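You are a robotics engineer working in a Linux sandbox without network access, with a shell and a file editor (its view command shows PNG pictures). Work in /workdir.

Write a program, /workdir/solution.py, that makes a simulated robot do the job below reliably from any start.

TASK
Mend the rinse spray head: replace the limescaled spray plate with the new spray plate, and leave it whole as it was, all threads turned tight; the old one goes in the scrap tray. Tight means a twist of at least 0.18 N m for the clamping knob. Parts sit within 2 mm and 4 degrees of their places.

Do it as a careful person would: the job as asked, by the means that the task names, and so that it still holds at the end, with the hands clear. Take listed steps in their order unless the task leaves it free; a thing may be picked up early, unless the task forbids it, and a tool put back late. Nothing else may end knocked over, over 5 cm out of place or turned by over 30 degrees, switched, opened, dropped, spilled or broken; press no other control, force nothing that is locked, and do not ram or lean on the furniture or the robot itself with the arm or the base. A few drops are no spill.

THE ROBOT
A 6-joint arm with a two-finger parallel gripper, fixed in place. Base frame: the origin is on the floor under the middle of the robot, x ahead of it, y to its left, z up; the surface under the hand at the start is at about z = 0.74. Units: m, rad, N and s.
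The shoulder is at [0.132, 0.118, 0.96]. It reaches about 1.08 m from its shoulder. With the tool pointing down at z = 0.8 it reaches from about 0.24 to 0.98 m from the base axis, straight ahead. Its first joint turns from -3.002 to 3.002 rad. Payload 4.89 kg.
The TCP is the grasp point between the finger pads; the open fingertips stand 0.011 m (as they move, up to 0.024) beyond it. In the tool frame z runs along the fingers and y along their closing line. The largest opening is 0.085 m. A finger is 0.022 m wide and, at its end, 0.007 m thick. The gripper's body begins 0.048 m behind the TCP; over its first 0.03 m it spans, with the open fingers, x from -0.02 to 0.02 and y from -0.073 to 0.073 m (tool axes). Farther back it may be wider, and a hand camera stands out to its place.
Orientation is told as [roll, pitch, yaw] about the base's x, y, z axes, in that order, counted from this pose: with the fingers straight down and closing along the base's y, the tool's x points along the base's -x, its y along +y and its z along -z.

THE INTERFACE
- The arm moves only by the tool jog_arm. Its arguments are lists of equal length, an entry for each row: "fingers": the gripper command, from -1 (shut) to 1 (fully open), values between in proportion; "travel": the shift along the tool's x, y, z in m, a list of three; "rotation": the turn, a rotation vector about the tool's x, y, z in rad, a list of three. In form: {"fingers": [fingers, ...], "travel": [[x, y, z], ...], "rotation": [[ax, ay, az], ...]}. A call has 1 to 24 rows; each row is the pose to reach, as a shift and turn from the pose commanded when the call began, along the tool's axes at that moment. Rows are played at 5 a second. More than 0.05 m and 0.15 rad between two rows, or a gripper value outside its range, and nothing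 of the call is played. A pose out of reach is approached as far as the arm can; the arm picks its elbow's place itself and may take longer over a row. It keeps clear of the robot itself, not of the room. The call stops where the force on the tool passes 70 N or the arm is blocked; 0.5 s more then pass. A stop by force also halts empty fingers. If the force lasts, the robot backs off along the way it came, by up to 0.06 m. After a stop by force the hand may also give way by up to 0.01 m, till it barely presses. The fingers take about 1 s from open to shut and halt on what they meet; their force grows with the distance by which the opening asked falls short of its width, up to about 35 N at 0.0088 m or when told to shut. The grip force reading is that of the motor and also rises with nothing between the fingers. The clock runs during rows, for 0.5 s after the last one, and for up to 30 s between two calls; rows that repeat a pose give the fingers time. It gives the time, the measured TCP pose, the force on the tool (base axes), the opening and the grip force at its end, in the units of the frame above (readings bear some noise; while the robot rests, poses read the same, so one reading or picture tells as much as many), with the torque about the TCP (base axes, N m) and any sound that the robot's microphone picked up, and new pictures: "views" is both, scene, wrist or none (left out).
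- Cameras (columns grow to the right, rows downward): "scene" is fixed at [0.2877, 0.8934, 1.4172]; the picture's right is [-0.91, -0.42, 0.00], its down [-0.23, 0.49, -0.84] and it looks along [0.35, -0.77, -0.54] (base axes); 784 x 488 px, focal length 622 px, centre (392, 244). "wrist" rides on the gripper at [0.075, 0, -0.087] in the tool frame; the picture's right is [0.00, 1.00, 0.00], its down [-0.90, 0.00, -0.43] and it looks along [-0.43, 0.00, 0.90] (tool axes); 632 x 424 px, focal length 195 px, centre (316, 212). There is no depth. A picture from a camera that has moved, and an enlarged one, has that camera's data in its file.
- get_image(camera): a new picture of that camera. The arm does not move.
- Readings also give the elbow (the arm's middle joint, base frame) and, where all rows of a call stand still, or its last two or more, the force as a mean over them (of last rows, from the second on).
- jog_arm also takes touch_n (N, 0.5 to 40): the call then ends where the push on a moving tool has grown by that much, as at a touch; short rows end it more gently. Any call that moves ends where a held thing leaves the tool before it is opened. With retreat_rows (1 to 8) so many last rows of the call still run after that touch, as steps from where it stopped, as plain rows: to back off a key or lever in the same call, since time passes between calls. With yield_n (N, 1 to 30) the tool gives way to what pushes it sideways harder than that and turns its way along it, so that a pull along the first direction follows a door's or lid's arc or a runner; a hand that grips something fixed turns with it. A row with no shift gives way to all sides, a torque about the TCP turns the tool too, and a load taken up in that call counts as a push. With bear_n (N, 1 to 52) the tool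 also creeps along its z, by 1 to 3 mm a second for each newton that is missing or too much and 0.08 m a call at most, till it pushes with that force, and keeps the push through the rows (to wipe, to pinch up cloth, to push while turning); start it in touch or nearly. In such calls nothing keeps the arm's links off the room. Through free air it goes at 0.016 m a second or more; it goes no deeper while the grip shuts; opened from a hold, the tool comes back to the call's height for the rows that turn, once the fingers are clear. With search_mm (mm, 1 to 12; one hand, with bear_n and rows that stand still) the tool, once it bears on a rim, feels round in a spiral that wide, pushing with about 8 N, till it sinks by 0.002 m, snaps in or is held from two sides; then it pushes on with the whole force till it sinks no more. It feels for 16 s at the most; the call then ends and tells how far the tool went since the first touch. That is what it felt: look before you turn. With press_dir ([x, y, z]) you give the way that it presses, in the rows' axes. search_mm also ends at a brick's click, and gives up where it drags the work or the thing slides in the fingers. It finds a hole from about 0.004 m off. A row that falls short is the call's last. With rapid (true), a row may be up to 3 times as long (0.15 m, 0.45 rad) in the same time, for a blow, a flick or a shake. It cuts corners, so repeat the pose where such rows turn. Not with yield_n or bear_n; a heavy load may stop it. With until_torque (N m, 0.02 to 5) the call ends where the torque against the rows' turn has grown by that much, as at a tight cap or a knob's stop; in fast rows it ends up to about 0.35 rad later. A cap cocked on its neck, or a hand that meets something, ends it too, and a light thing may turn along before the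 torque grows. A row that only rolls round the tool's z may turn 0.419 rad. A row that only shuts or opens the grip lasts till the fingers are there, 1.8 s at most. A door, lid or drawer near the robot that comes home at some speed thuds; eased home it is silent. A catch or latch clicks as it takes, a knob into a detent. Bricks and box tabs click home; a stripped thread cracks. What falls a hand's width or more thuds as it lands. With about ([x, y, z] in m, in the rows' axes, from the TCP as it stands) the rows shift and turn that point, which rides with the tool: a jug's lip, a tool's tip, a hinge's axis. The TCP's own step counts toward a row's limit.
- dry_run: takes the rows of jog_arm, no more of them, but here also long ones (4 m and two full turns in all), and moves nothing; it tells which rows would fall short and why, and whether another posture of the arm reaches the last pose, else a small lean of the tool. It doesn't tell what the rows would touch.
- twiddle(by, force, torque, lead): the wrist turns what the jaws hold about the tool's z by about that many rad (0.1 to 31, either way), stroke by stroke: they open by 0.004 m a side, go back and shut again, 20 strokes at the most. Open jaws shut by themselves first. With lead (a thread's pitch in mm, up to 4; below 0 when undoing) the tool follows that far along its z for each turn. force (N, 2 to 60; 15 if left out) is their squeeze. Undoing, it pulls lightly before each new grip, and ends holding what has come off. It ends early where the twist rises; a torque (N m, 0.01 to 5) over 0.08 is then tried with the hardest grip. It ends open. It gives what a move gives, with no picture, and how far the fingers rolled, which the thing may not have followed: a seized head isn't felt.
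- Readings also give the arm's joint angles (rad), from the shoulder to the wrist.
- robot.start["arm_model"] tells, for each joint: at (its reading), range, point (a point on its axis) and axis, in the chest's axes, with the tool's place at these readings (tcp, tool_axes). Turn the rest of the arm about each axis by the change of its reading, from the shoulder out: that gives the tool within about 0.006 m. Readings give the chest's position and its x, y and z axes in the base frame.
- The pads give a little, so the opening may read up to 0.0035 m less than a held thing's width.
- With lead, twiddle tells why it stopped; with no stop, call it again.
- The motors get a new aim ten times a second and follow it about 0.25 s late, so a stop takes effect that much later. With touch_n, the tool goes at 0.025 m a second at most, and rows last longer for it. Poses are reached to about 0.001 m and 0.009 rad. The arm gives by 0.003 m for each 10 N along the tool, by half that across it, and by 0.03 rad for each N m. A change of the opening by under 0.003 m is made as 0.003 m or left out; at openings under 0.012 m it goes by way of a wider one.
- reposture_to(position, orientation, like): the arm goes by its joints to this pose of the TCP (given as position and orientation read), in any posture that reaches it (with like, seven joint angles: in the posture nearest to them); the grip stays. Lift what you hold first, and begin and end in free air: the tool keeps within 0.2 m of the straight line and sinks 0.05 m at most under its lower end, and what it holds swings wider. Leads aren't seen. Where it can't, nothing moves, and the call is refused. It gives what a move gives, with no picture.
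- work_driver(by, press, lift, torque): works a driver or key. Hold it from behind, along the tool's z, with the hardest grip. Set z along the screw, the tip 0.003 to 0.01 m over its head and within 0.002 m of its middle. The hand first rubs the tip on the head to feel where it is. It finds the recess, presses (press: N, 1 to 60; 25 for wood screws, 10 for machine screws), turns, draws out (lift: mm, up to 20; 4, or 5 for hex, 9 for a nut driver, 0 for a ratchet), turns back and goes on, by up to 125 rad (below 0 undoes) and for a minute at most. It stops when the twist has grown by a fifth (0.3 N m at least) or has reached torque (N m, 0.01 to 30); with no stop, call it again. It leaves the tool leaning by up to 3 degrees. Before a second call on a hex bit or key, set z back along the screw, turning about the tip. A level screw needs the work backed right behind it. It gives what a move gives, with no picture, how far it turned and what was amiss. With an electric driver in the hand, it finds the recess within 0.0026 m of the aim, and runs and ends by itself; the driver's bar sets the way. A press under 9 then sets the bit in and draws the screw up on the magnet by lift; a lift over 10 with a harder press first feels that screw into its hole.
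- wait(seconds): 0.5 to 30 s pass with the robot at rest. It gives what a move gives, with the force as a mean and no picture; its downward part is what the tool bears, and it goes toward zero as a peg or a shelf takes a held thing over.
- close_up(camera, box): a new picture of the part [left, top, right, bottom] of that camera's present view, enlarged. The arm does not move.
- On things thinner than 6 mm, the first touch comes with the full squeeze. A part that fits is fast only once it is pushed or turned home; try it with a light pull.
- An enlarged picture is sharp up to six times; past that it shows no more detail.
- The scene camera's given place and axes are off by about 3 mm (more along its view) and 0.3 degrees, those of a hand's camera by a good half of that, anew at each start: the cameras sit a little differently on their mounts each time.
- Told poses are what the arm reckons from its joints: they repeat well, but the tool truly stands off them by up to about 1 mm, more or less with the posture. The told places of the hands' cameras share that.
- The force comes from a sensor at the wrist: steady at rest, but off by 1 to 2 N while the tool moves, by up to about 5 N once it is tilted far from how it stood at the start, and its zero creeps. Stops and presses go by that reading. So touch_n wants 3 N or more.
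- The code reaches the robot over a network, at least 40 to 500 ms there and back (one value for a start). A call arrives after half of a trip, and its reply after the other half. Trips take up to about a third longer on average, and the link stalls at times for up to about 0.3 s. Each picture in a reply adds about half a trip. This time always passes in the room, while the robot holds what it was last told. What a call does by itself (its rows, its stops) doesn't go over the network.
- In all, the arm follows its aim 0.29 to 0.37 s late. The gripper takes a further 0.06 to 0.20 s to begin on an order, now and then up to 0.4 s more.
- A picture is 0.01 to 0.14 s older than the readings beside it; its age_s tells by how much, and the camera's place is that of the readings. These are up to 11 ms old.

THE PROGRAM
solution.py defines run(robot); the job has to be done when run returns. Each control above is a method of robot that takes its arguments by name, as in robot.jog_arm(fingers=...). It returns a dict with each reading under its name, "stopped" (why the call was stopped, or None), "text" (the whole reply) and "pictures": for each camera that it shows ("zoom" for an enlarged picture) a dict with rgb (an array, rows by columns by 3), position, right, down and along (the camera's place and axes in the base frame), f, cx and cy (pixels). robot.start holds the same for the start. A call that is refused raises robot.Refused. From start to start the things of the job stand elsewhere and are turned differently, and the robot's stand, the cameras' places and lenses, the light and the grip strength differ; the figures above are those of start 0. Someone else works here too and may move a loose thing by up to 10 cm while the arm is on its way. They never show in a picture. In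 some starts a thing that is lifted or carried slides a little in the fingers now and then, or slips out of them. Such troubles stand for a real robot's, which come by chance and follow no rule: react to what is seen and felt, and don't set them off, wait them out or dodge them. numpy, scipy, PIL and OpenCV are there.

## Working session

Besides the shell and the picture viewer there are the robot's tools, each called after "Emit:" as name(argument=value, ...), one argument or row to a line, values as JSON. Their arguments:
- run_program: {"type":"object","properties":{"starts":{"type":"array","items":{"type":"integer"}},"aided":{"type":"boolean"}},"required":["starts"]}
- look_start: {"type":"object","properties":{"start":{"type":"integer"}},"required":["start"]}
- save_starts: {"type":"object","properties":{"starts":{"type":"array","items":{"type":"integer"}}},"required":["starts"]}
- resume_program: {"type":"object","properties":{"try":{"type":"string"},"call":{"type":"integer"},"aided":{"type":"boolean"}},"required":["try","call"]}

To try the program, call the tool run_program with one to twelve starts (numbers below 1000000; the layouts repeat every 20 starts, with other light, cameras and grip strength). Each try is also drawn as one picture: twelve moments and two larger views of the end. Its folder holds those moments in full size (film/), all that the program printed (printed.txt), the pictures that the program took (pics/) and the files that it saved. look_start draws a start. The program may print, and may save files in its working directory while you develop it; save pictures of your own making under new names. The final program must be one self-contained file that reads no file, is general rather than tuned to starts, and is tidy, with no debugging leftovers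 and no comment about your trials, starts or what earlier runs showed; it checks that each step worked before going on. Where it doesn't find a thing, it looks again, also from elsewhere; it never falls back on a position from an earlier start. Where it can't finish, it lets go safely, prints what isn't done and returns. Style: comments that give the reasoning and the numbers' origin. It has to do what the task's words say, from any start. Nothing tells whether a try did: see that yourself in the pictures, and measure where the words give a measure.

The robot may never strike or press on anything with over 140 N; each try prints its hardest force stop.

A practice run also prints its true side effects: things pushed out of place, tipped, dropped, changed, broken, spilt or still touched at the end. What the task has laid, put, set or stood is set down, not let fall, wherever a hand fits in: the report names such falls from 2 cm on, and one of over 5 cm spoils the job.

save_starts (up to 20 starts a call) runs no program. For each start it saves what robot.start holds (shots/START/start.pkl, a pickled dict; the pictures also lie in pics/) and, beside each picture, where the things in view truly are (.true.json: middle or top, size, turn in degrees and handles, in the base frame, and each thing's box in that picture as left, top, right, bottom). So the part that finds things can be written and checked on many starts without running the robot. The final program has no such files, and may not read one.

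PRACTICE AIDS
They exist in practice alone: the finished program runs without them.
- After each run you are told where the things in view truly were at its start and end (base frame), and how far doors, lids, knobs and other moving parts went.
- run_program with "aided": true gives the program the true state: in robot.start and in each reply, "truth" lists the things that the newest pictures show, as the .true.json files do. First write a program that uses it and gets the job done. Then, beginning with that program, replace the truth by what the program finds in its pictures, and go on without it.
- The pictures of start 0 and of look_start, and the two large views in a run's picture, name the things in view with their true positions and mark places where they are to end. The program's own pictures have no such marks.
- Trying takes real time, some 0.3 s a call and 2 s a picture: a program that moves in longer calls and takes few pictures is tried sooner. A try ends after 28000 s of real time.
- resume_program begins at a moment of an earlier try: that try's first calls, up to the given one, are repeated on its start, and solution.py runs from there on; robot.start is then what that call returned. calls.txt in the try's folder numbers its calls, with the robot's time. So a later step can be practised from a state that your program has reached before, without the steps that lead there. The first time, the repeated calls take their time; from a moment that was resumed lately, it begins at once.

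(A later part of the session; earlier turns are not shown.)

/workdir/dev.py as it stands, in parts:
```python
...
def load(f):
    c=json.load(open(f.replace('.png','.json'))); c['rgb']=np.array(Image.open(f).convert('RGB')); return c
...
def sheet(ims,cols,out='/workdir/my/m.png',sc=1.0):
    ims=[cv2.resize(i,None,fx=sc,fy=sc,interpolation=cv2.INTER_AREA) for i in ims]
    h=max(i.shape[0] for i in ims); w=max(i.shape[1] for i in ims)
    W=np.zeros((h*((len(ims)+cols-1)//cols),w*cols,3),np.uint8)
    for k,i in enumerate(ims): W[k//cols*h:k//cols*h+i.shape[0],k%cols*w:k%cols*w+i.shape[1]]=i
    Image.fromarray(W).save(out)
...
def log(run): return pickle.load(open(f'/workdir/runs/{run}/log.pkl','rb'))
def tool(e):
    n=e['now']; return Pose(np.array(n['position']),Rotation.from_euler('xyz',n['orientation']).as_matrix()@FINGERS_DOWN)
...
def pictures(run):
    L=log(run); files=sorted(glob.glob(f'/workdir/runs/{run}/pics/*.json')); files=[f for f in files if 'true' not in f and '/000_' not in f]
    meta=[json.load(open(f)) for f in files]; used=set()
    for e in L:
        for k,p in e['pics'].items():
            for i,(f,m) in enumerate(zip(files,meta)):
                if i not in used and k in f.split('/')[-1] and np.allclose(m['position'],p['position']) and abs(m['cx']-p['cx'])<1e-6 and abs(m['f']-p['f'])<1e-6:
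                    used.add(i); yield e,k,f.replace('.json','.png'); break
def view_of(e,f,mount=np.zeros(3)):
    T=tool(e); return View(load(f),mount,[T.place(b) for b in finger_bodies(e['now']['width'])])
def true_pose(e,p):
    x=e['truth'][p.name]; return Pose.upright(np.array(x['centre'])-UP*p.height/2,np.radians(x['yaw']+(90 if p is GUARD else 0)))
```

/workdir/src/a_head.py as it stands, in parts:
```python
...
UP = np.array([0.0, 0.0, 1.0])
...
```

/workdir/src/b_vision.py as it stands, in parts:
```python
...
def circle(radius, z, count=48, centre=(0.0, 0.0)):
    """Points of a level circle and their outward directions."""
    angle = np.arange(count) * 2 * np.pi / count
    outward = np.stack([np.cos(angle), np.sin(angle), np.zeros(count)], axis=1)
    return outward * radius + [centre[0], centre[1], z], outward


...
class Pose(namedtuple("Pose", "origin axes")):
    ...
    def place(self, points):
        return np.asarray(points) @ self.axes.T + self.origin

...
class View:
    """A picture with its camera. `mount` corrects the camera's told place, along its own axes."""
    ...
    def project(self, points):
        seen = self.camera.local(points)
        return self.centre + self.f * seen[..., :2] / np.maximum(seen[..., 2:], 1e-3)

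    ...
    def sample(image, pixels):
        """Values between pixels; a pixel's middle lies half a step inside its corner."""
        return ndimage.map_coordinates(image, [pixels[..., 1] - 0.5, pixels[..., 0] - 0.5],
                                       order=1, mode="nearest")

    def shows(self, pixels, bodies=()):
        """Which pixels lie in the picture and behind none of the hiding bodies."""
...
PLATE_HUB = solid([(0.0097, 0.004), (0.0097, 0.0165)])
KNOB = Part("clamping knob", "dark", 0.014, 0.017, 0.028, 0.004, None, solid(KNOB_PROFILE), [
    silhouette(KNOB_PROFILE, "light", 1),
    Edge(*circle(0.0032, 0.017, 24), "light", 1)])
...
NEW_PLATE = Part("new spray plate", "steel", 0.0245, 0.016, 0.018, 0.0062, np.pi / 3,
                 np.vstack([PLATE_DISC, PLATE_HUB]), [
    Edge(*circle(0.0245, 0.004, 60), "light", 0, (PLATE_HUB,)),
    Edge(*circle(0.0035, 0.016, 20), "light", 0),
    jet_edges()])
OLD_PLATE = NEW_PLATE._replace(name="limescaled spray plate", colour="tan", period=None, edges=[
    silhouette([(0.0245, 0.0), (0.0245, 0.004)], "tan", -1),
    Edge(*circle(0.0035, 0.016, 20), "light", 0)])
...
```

View /workdir/my/m.png

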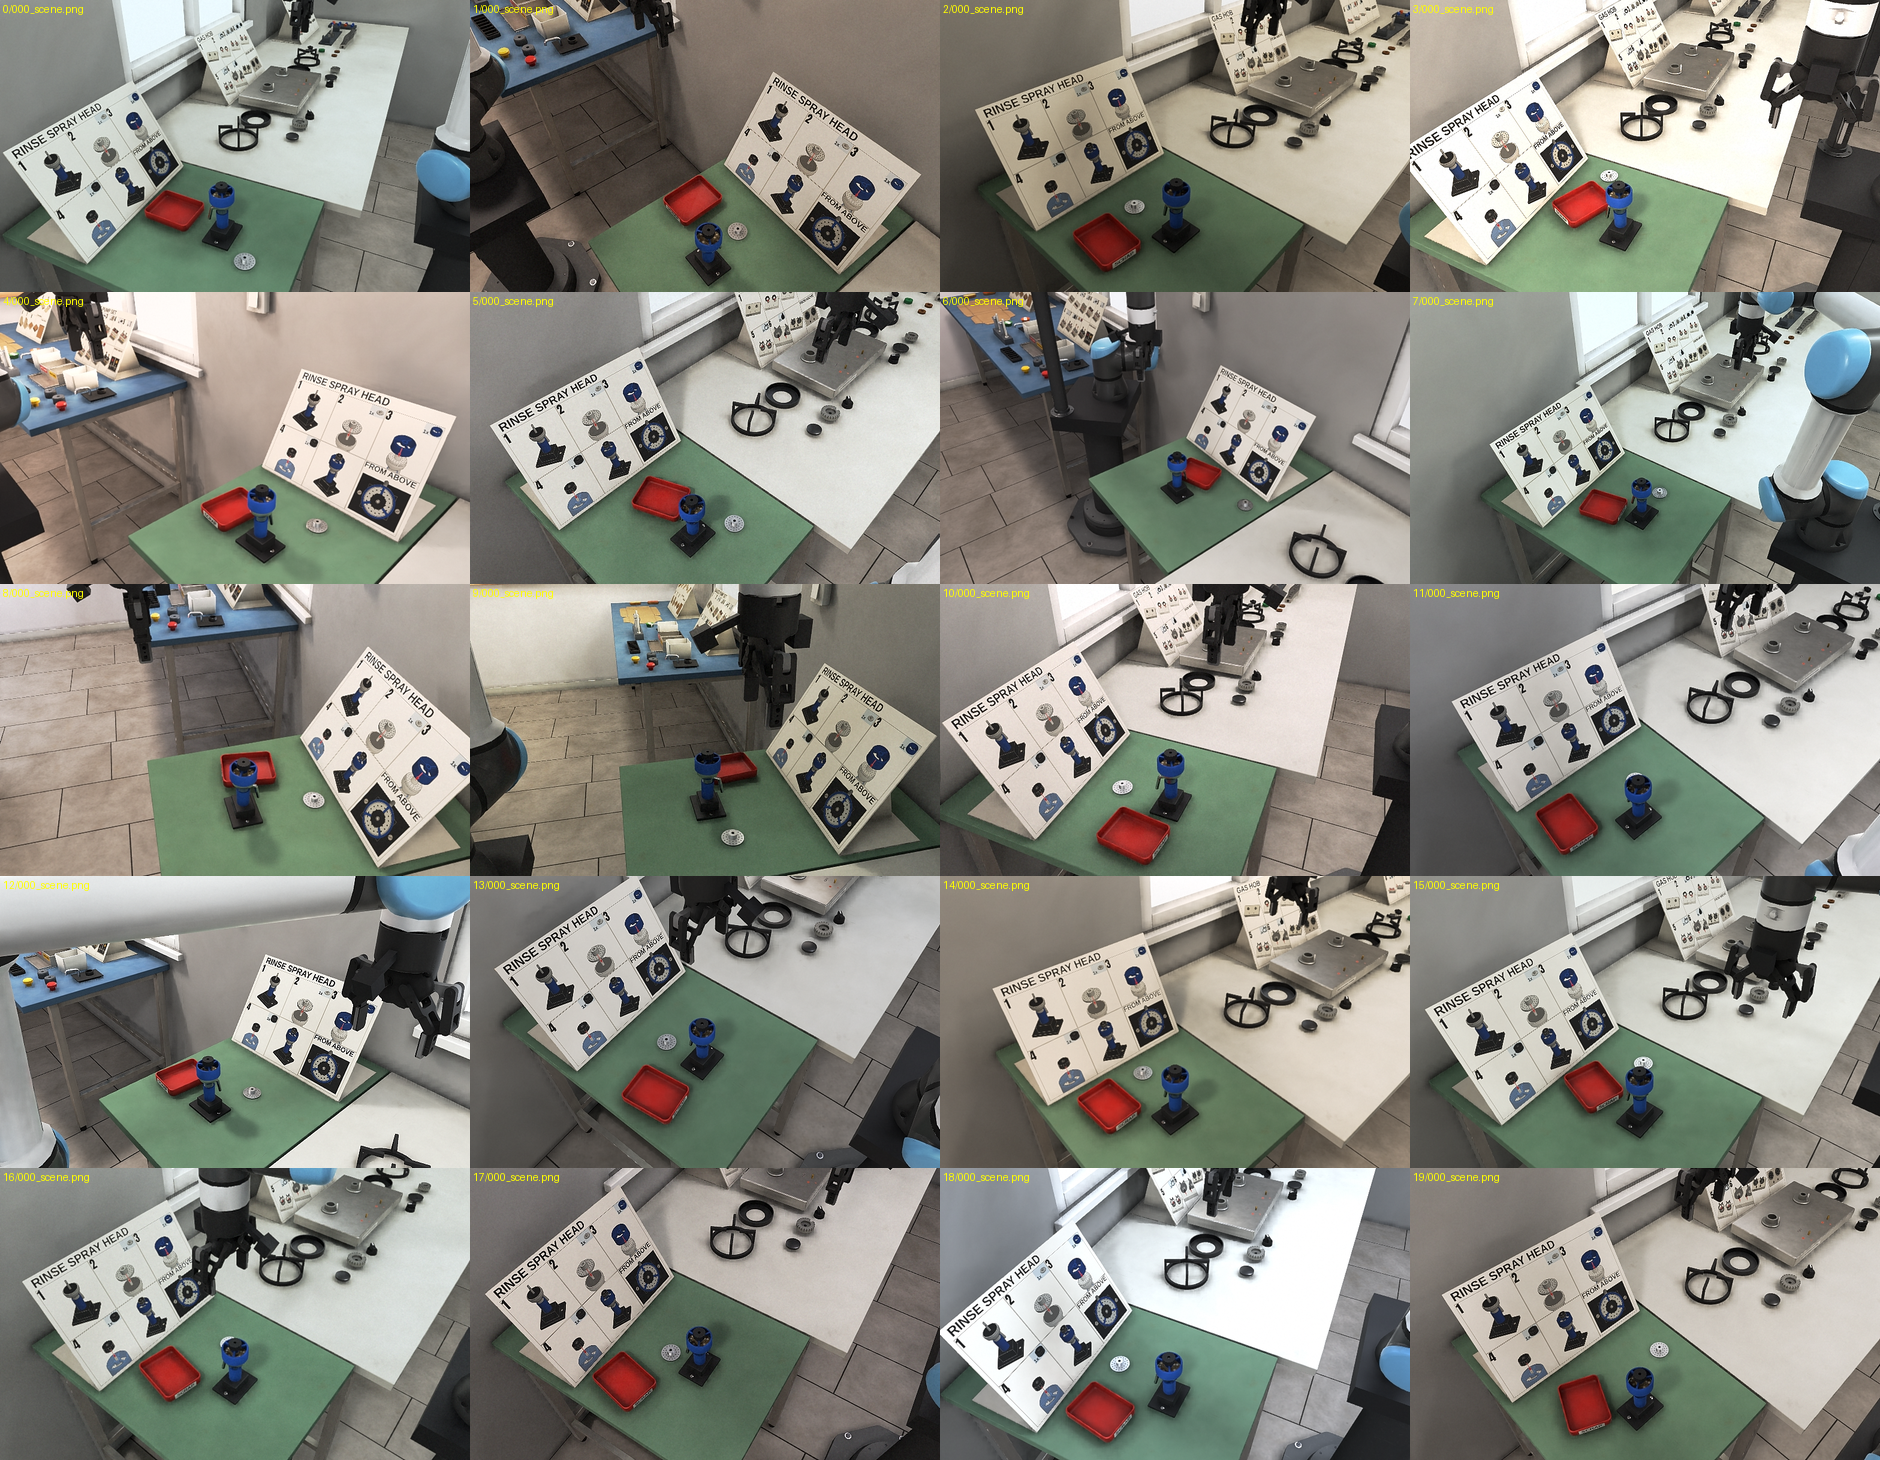

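```bash
cd /workdir && cat > t5.py <<'E'
from dev import *
ims=[]
for s in (1,2,3,6,13,17):
    for e,k,f in pictures(f'008_start{s}'):
        if k=='wrist' and e['tag'] in('survey',): ims.append(load(f)['rgb'])
sheet(ims,3,sc=1.0)
E
python t5.py
```

```text
(no output)
```

View /workdir/my/m.png

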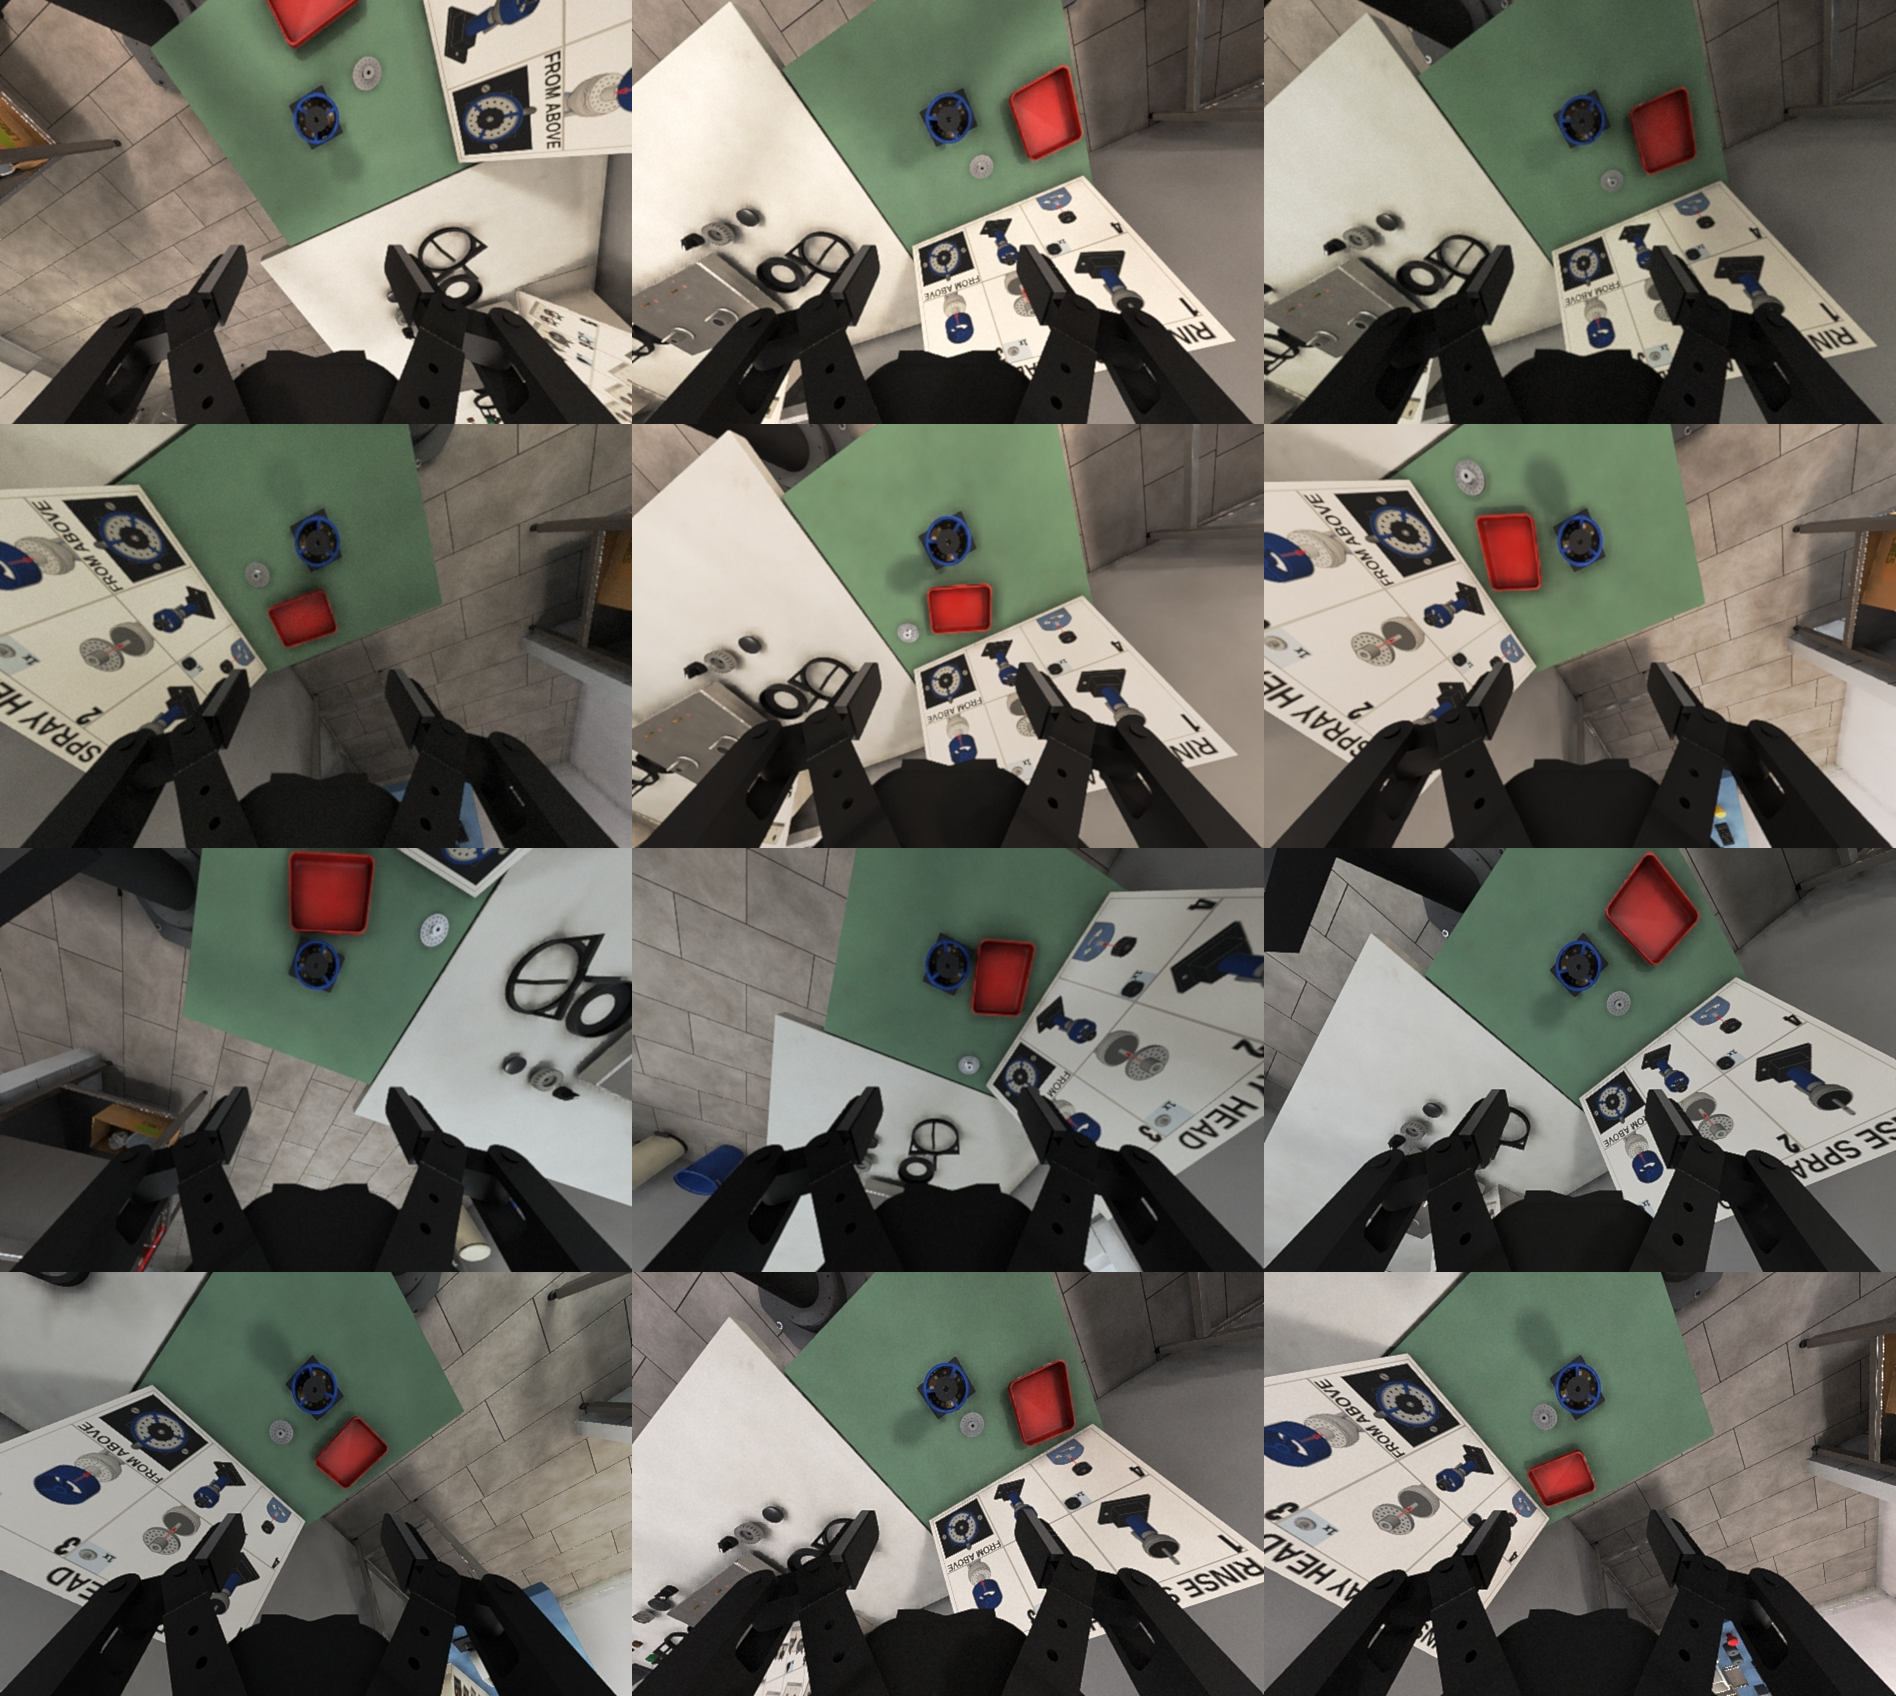

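```bash
cd /workdir && cat > t5.py <<'E'
from dev import *
M=pickle.load(open('mounts.pkl','rb'))
ims=[]
for s in (1,2,3,6,13,17):
    for e,k,f in pictures(f'008_start{s}'):
        if k=='zoom' and e['tag'] in('stands','over','seated'):
            v=view_of(e,f,M[s])
            for p in (OLD_PLATE,NEW_PLATE,KNOB):
                tp=true_pose(e,p)
                if np.linalg.norm((tp.origin-tool(e).origin)[:2])>0.01: continue
                if p is KNOB: pts=tp.place(circle(0.008,0.017)[0])
                else: pts=tp.place(circle(0.017,0.004)[0])
                px=v.project(pts); ok=v.shows(px,[tp.place(PLATE_HUB)] if p is not KNOB else [])
                c=np.array([np.median(v.sample(v.rgb[...,i],px[ok])) for i in range(3)])
                px=v.project(tp.place(circle(0.032,0)[0])); ok=v.shows(px)
                b=np.array([np.median(v.sample(v.rgb[...,i],px[ok])) for i in range(3)])
                print(s,e['tag'],p.name[:8],c.round(),'tan %.2f'%((min(c[:2])-c[2])/c.max()),'sat %.2f'%(np.ptp(c)/c.max()),'round',b.round())
                if p is OLD_PLATE: ims.append(v.rgb.astype(np.uint8))
sheet(ims,4,sc=0.6)
L=log('008_start2')
for a,b in zip(L,L[1:]):
    if b['opt'].get('touch_n') and b.get('last_row') and b['last_row'][1][2]<0: print(b['n'],np.round((np.array(b['now']['position'])-a['now']['position'])*1000,1),a['now']['wrist_force'],b['now']['wrist_force'],b['stopped'])
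E
python t5.py; cat > t6.py <<'E'
from dev import *
ims=[]
for s in (0,3,4,8,9,10,12,2):
    c=load(f'shots/{s}/pics/000_scene.png'); v=View(c)
    T={x['name']:x for x in json.load(open(f'shots/{s}/pics/000_scene.true.json'))['things']}
    H=np.array(T['spray guard']['centre']); H[2]=0.74
    p=v.project(H+UP*0.07); sc=5; x0,y0=int(p[0]-50),int(p[1]-65)
    im=cv2.warpAffine((255*(v.rgb/255)**0.7).astype(np.uint8),np.float32([[sc,0,-x0*sc+sc/2-.5],[0,sc,-y0*sc+sc/2-.5]]),(500,650),flags=cv2.INTER_CUBIC)
    a=np.radians(T['spray guard']['yaw']+90); d=np.array([np.cos(a),np.sin(a),0])
    for r in (0.03,0.04,0.05):
        for z in np.arange(0.02,0.13,0.02):
            q=(v.project(H+d*r+UP*z)-[x0,y0])*sc; cv2.circle(im,tuple(q.astype(int)),2,(255,255,0),-1)
    for r,z in ((0.06,0.012),):
        for q in (v.project(H+circle(r,z)[0])-[x0,y0])*sc: cv2.circle(im,tuple(q.astype(int)),2,(255,0,255),-1)
    ims.append(im)
sheet(ims,4,out='/workdir/my/m2.png',sc=0.9)
E
python t6.py
```

```text
1 stands clamping [61. 58. 56.] tan 0.03 sat 0.08 round [100. 121.  94.]
1 stands limescal [224. 195. 127.] tan 0.30 sat 0.43 round [224.  76.  68.]
1 over new spra [254. 251. 249.] tan 0.01 sat 0.02 round [143. 179. 135.]
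1 seated new spra [233. 228. 222.] tan 0.03 sat 0.05 round [120. 149. 116.]
1 seated new spra [125. 123. 169.] tan -0.27 sat 0.27 round [53. 63. 68.]
1 over clamping [62. 59. 58.] tan 0.02 sat 0.07 round [119. 146. 114.]
2 stands clamping [58. 57. 54.] tan 0.05 sat 0.06 round [100. 124.  95.]
2 stands limescal [168. 137.  92.] tan 0.27 sat 0.45 round [174.  61.  54.]
2 over new spra [202. 200. 192.] tan 0.04 sat 0.05 round [118. 150. 114.]
2 seated new spra [140. 137. 128.] tan 0.07 sat 0.09 round [74. 85. 77.]
2 seated new spra [72. 76. 91.] tan -0.21 sat 0.21 round [34. 41. 43.]
2 over clamping [58. 58. 56.] tan 0.04 sat 0.05 round [117. 147. 112.]
3 stands clamping [56. 54. 52.] tan 0.04 sat 0.08 round [131. 161. 117.]
3 stands limescal [190. 159.  98.] tan 0.32 sat 0.49 round [185.  52.  45.]
3 over new spra [222. 213. 207.] tan 0.03 sat 0.06 round [139. 170. 128.]
3 seated new spra [183. 174. 166.] tan 0.04 sat 0.09 round [104.  89.  84.]
3 seated new spra [ 91.  92. 114.] tan -0.20 sat 0.20 round [44. 53. 56.]
3 over clamping [56. 52. 50.] tan 0.04 sat 0.10 round [127. 154. 114.]
6 stands clamping [39. 41. 43.] tan -0.09 sat 0.09 round [ 93. 124. 102.]
6 stands limescal [162. 143.  99.] tan 0.27 sat 0.39 round [159.  48.  45.]
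6 over new spra [183. 189. 193.] tan -0.05 sat 0.05 round [ 96. 129. 106.]
6 seated new spra [209. 217. 222.] tan -0.06 sat 0.06 round [66. 85. 70.]
6 seated new spra [ 86.  99. 169.] tan -0.49 sat 0.49 round [26. 38. 50.]
6 over clamping [41. 43. 45.] tan -0.08 sat 0.08 round [ 96. 129. 105.]
13 stands clamping [55. 55. 57.] tan -0.04 sat 0.04 round [ 84. 110.  91.]
13 stands limescal [165. 144.  98.] tan 0.28 sat 0.41 round [158.  46.  44.]
13 over new spra [186. 189. 195.] tan -0.05 sat 0.05 round [100. 134. 109.]
13 seated new spra [126. 129. 129.] tan -0.02 sat 0.02 round [ 86. 113.  94.]
13 seated new spra [60. 67. 89.] tan -0.33 sat 0.33 round [28. 35. 39.]
13 over clamping [48. 48. 50.] tan -0.05 sat 0.05 round [ 94. 125. 102.]
17 stands clamping [69. 67. 68.] tan -0.02 sat 0.03 round [ 93. 117.  96.]
17 stands limescal [185. 151. 104.] tan 0.25 sat 0.44 round [178.  47.  44.]
17 over new spra [246. 242. 238.] tan 0.01 sat 0.03 round [123. 156. 127.]
17 seated new spra [140. 138. 138.] tan -0.00 sat 0.01 round [102. 128. 104.]
17 seated new spra [ 82.  89. 111.] tan -0.26 sat 0.26 round [40. 52. 55.]
17 over clamping [67. 66. 67.] tan -0.01 sat 0.01 round [123. 158. 128.]
68 [0.  0.1 0. ] [0.1, 0.4, 2.8] [-0.1, 0.3, -0.9] stopped in row 4: the force on the tool changed by as much as was asked; the commanded pose now lies on the row's line, as far along as the tool got
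77 [ 0.2 -0.2  3.1] [-1.1, 1.2, 2.8] [0.1, 0.1, -0.9] None
192 [0.  0.  0.1] [1.8, 2.2, 5.3] [-0.1, 0.4, -0.1] stopped in row 4: the force on the tool changed by as much as was asked; the commanded pose now lies on the row's line, as far along as the tool got
```

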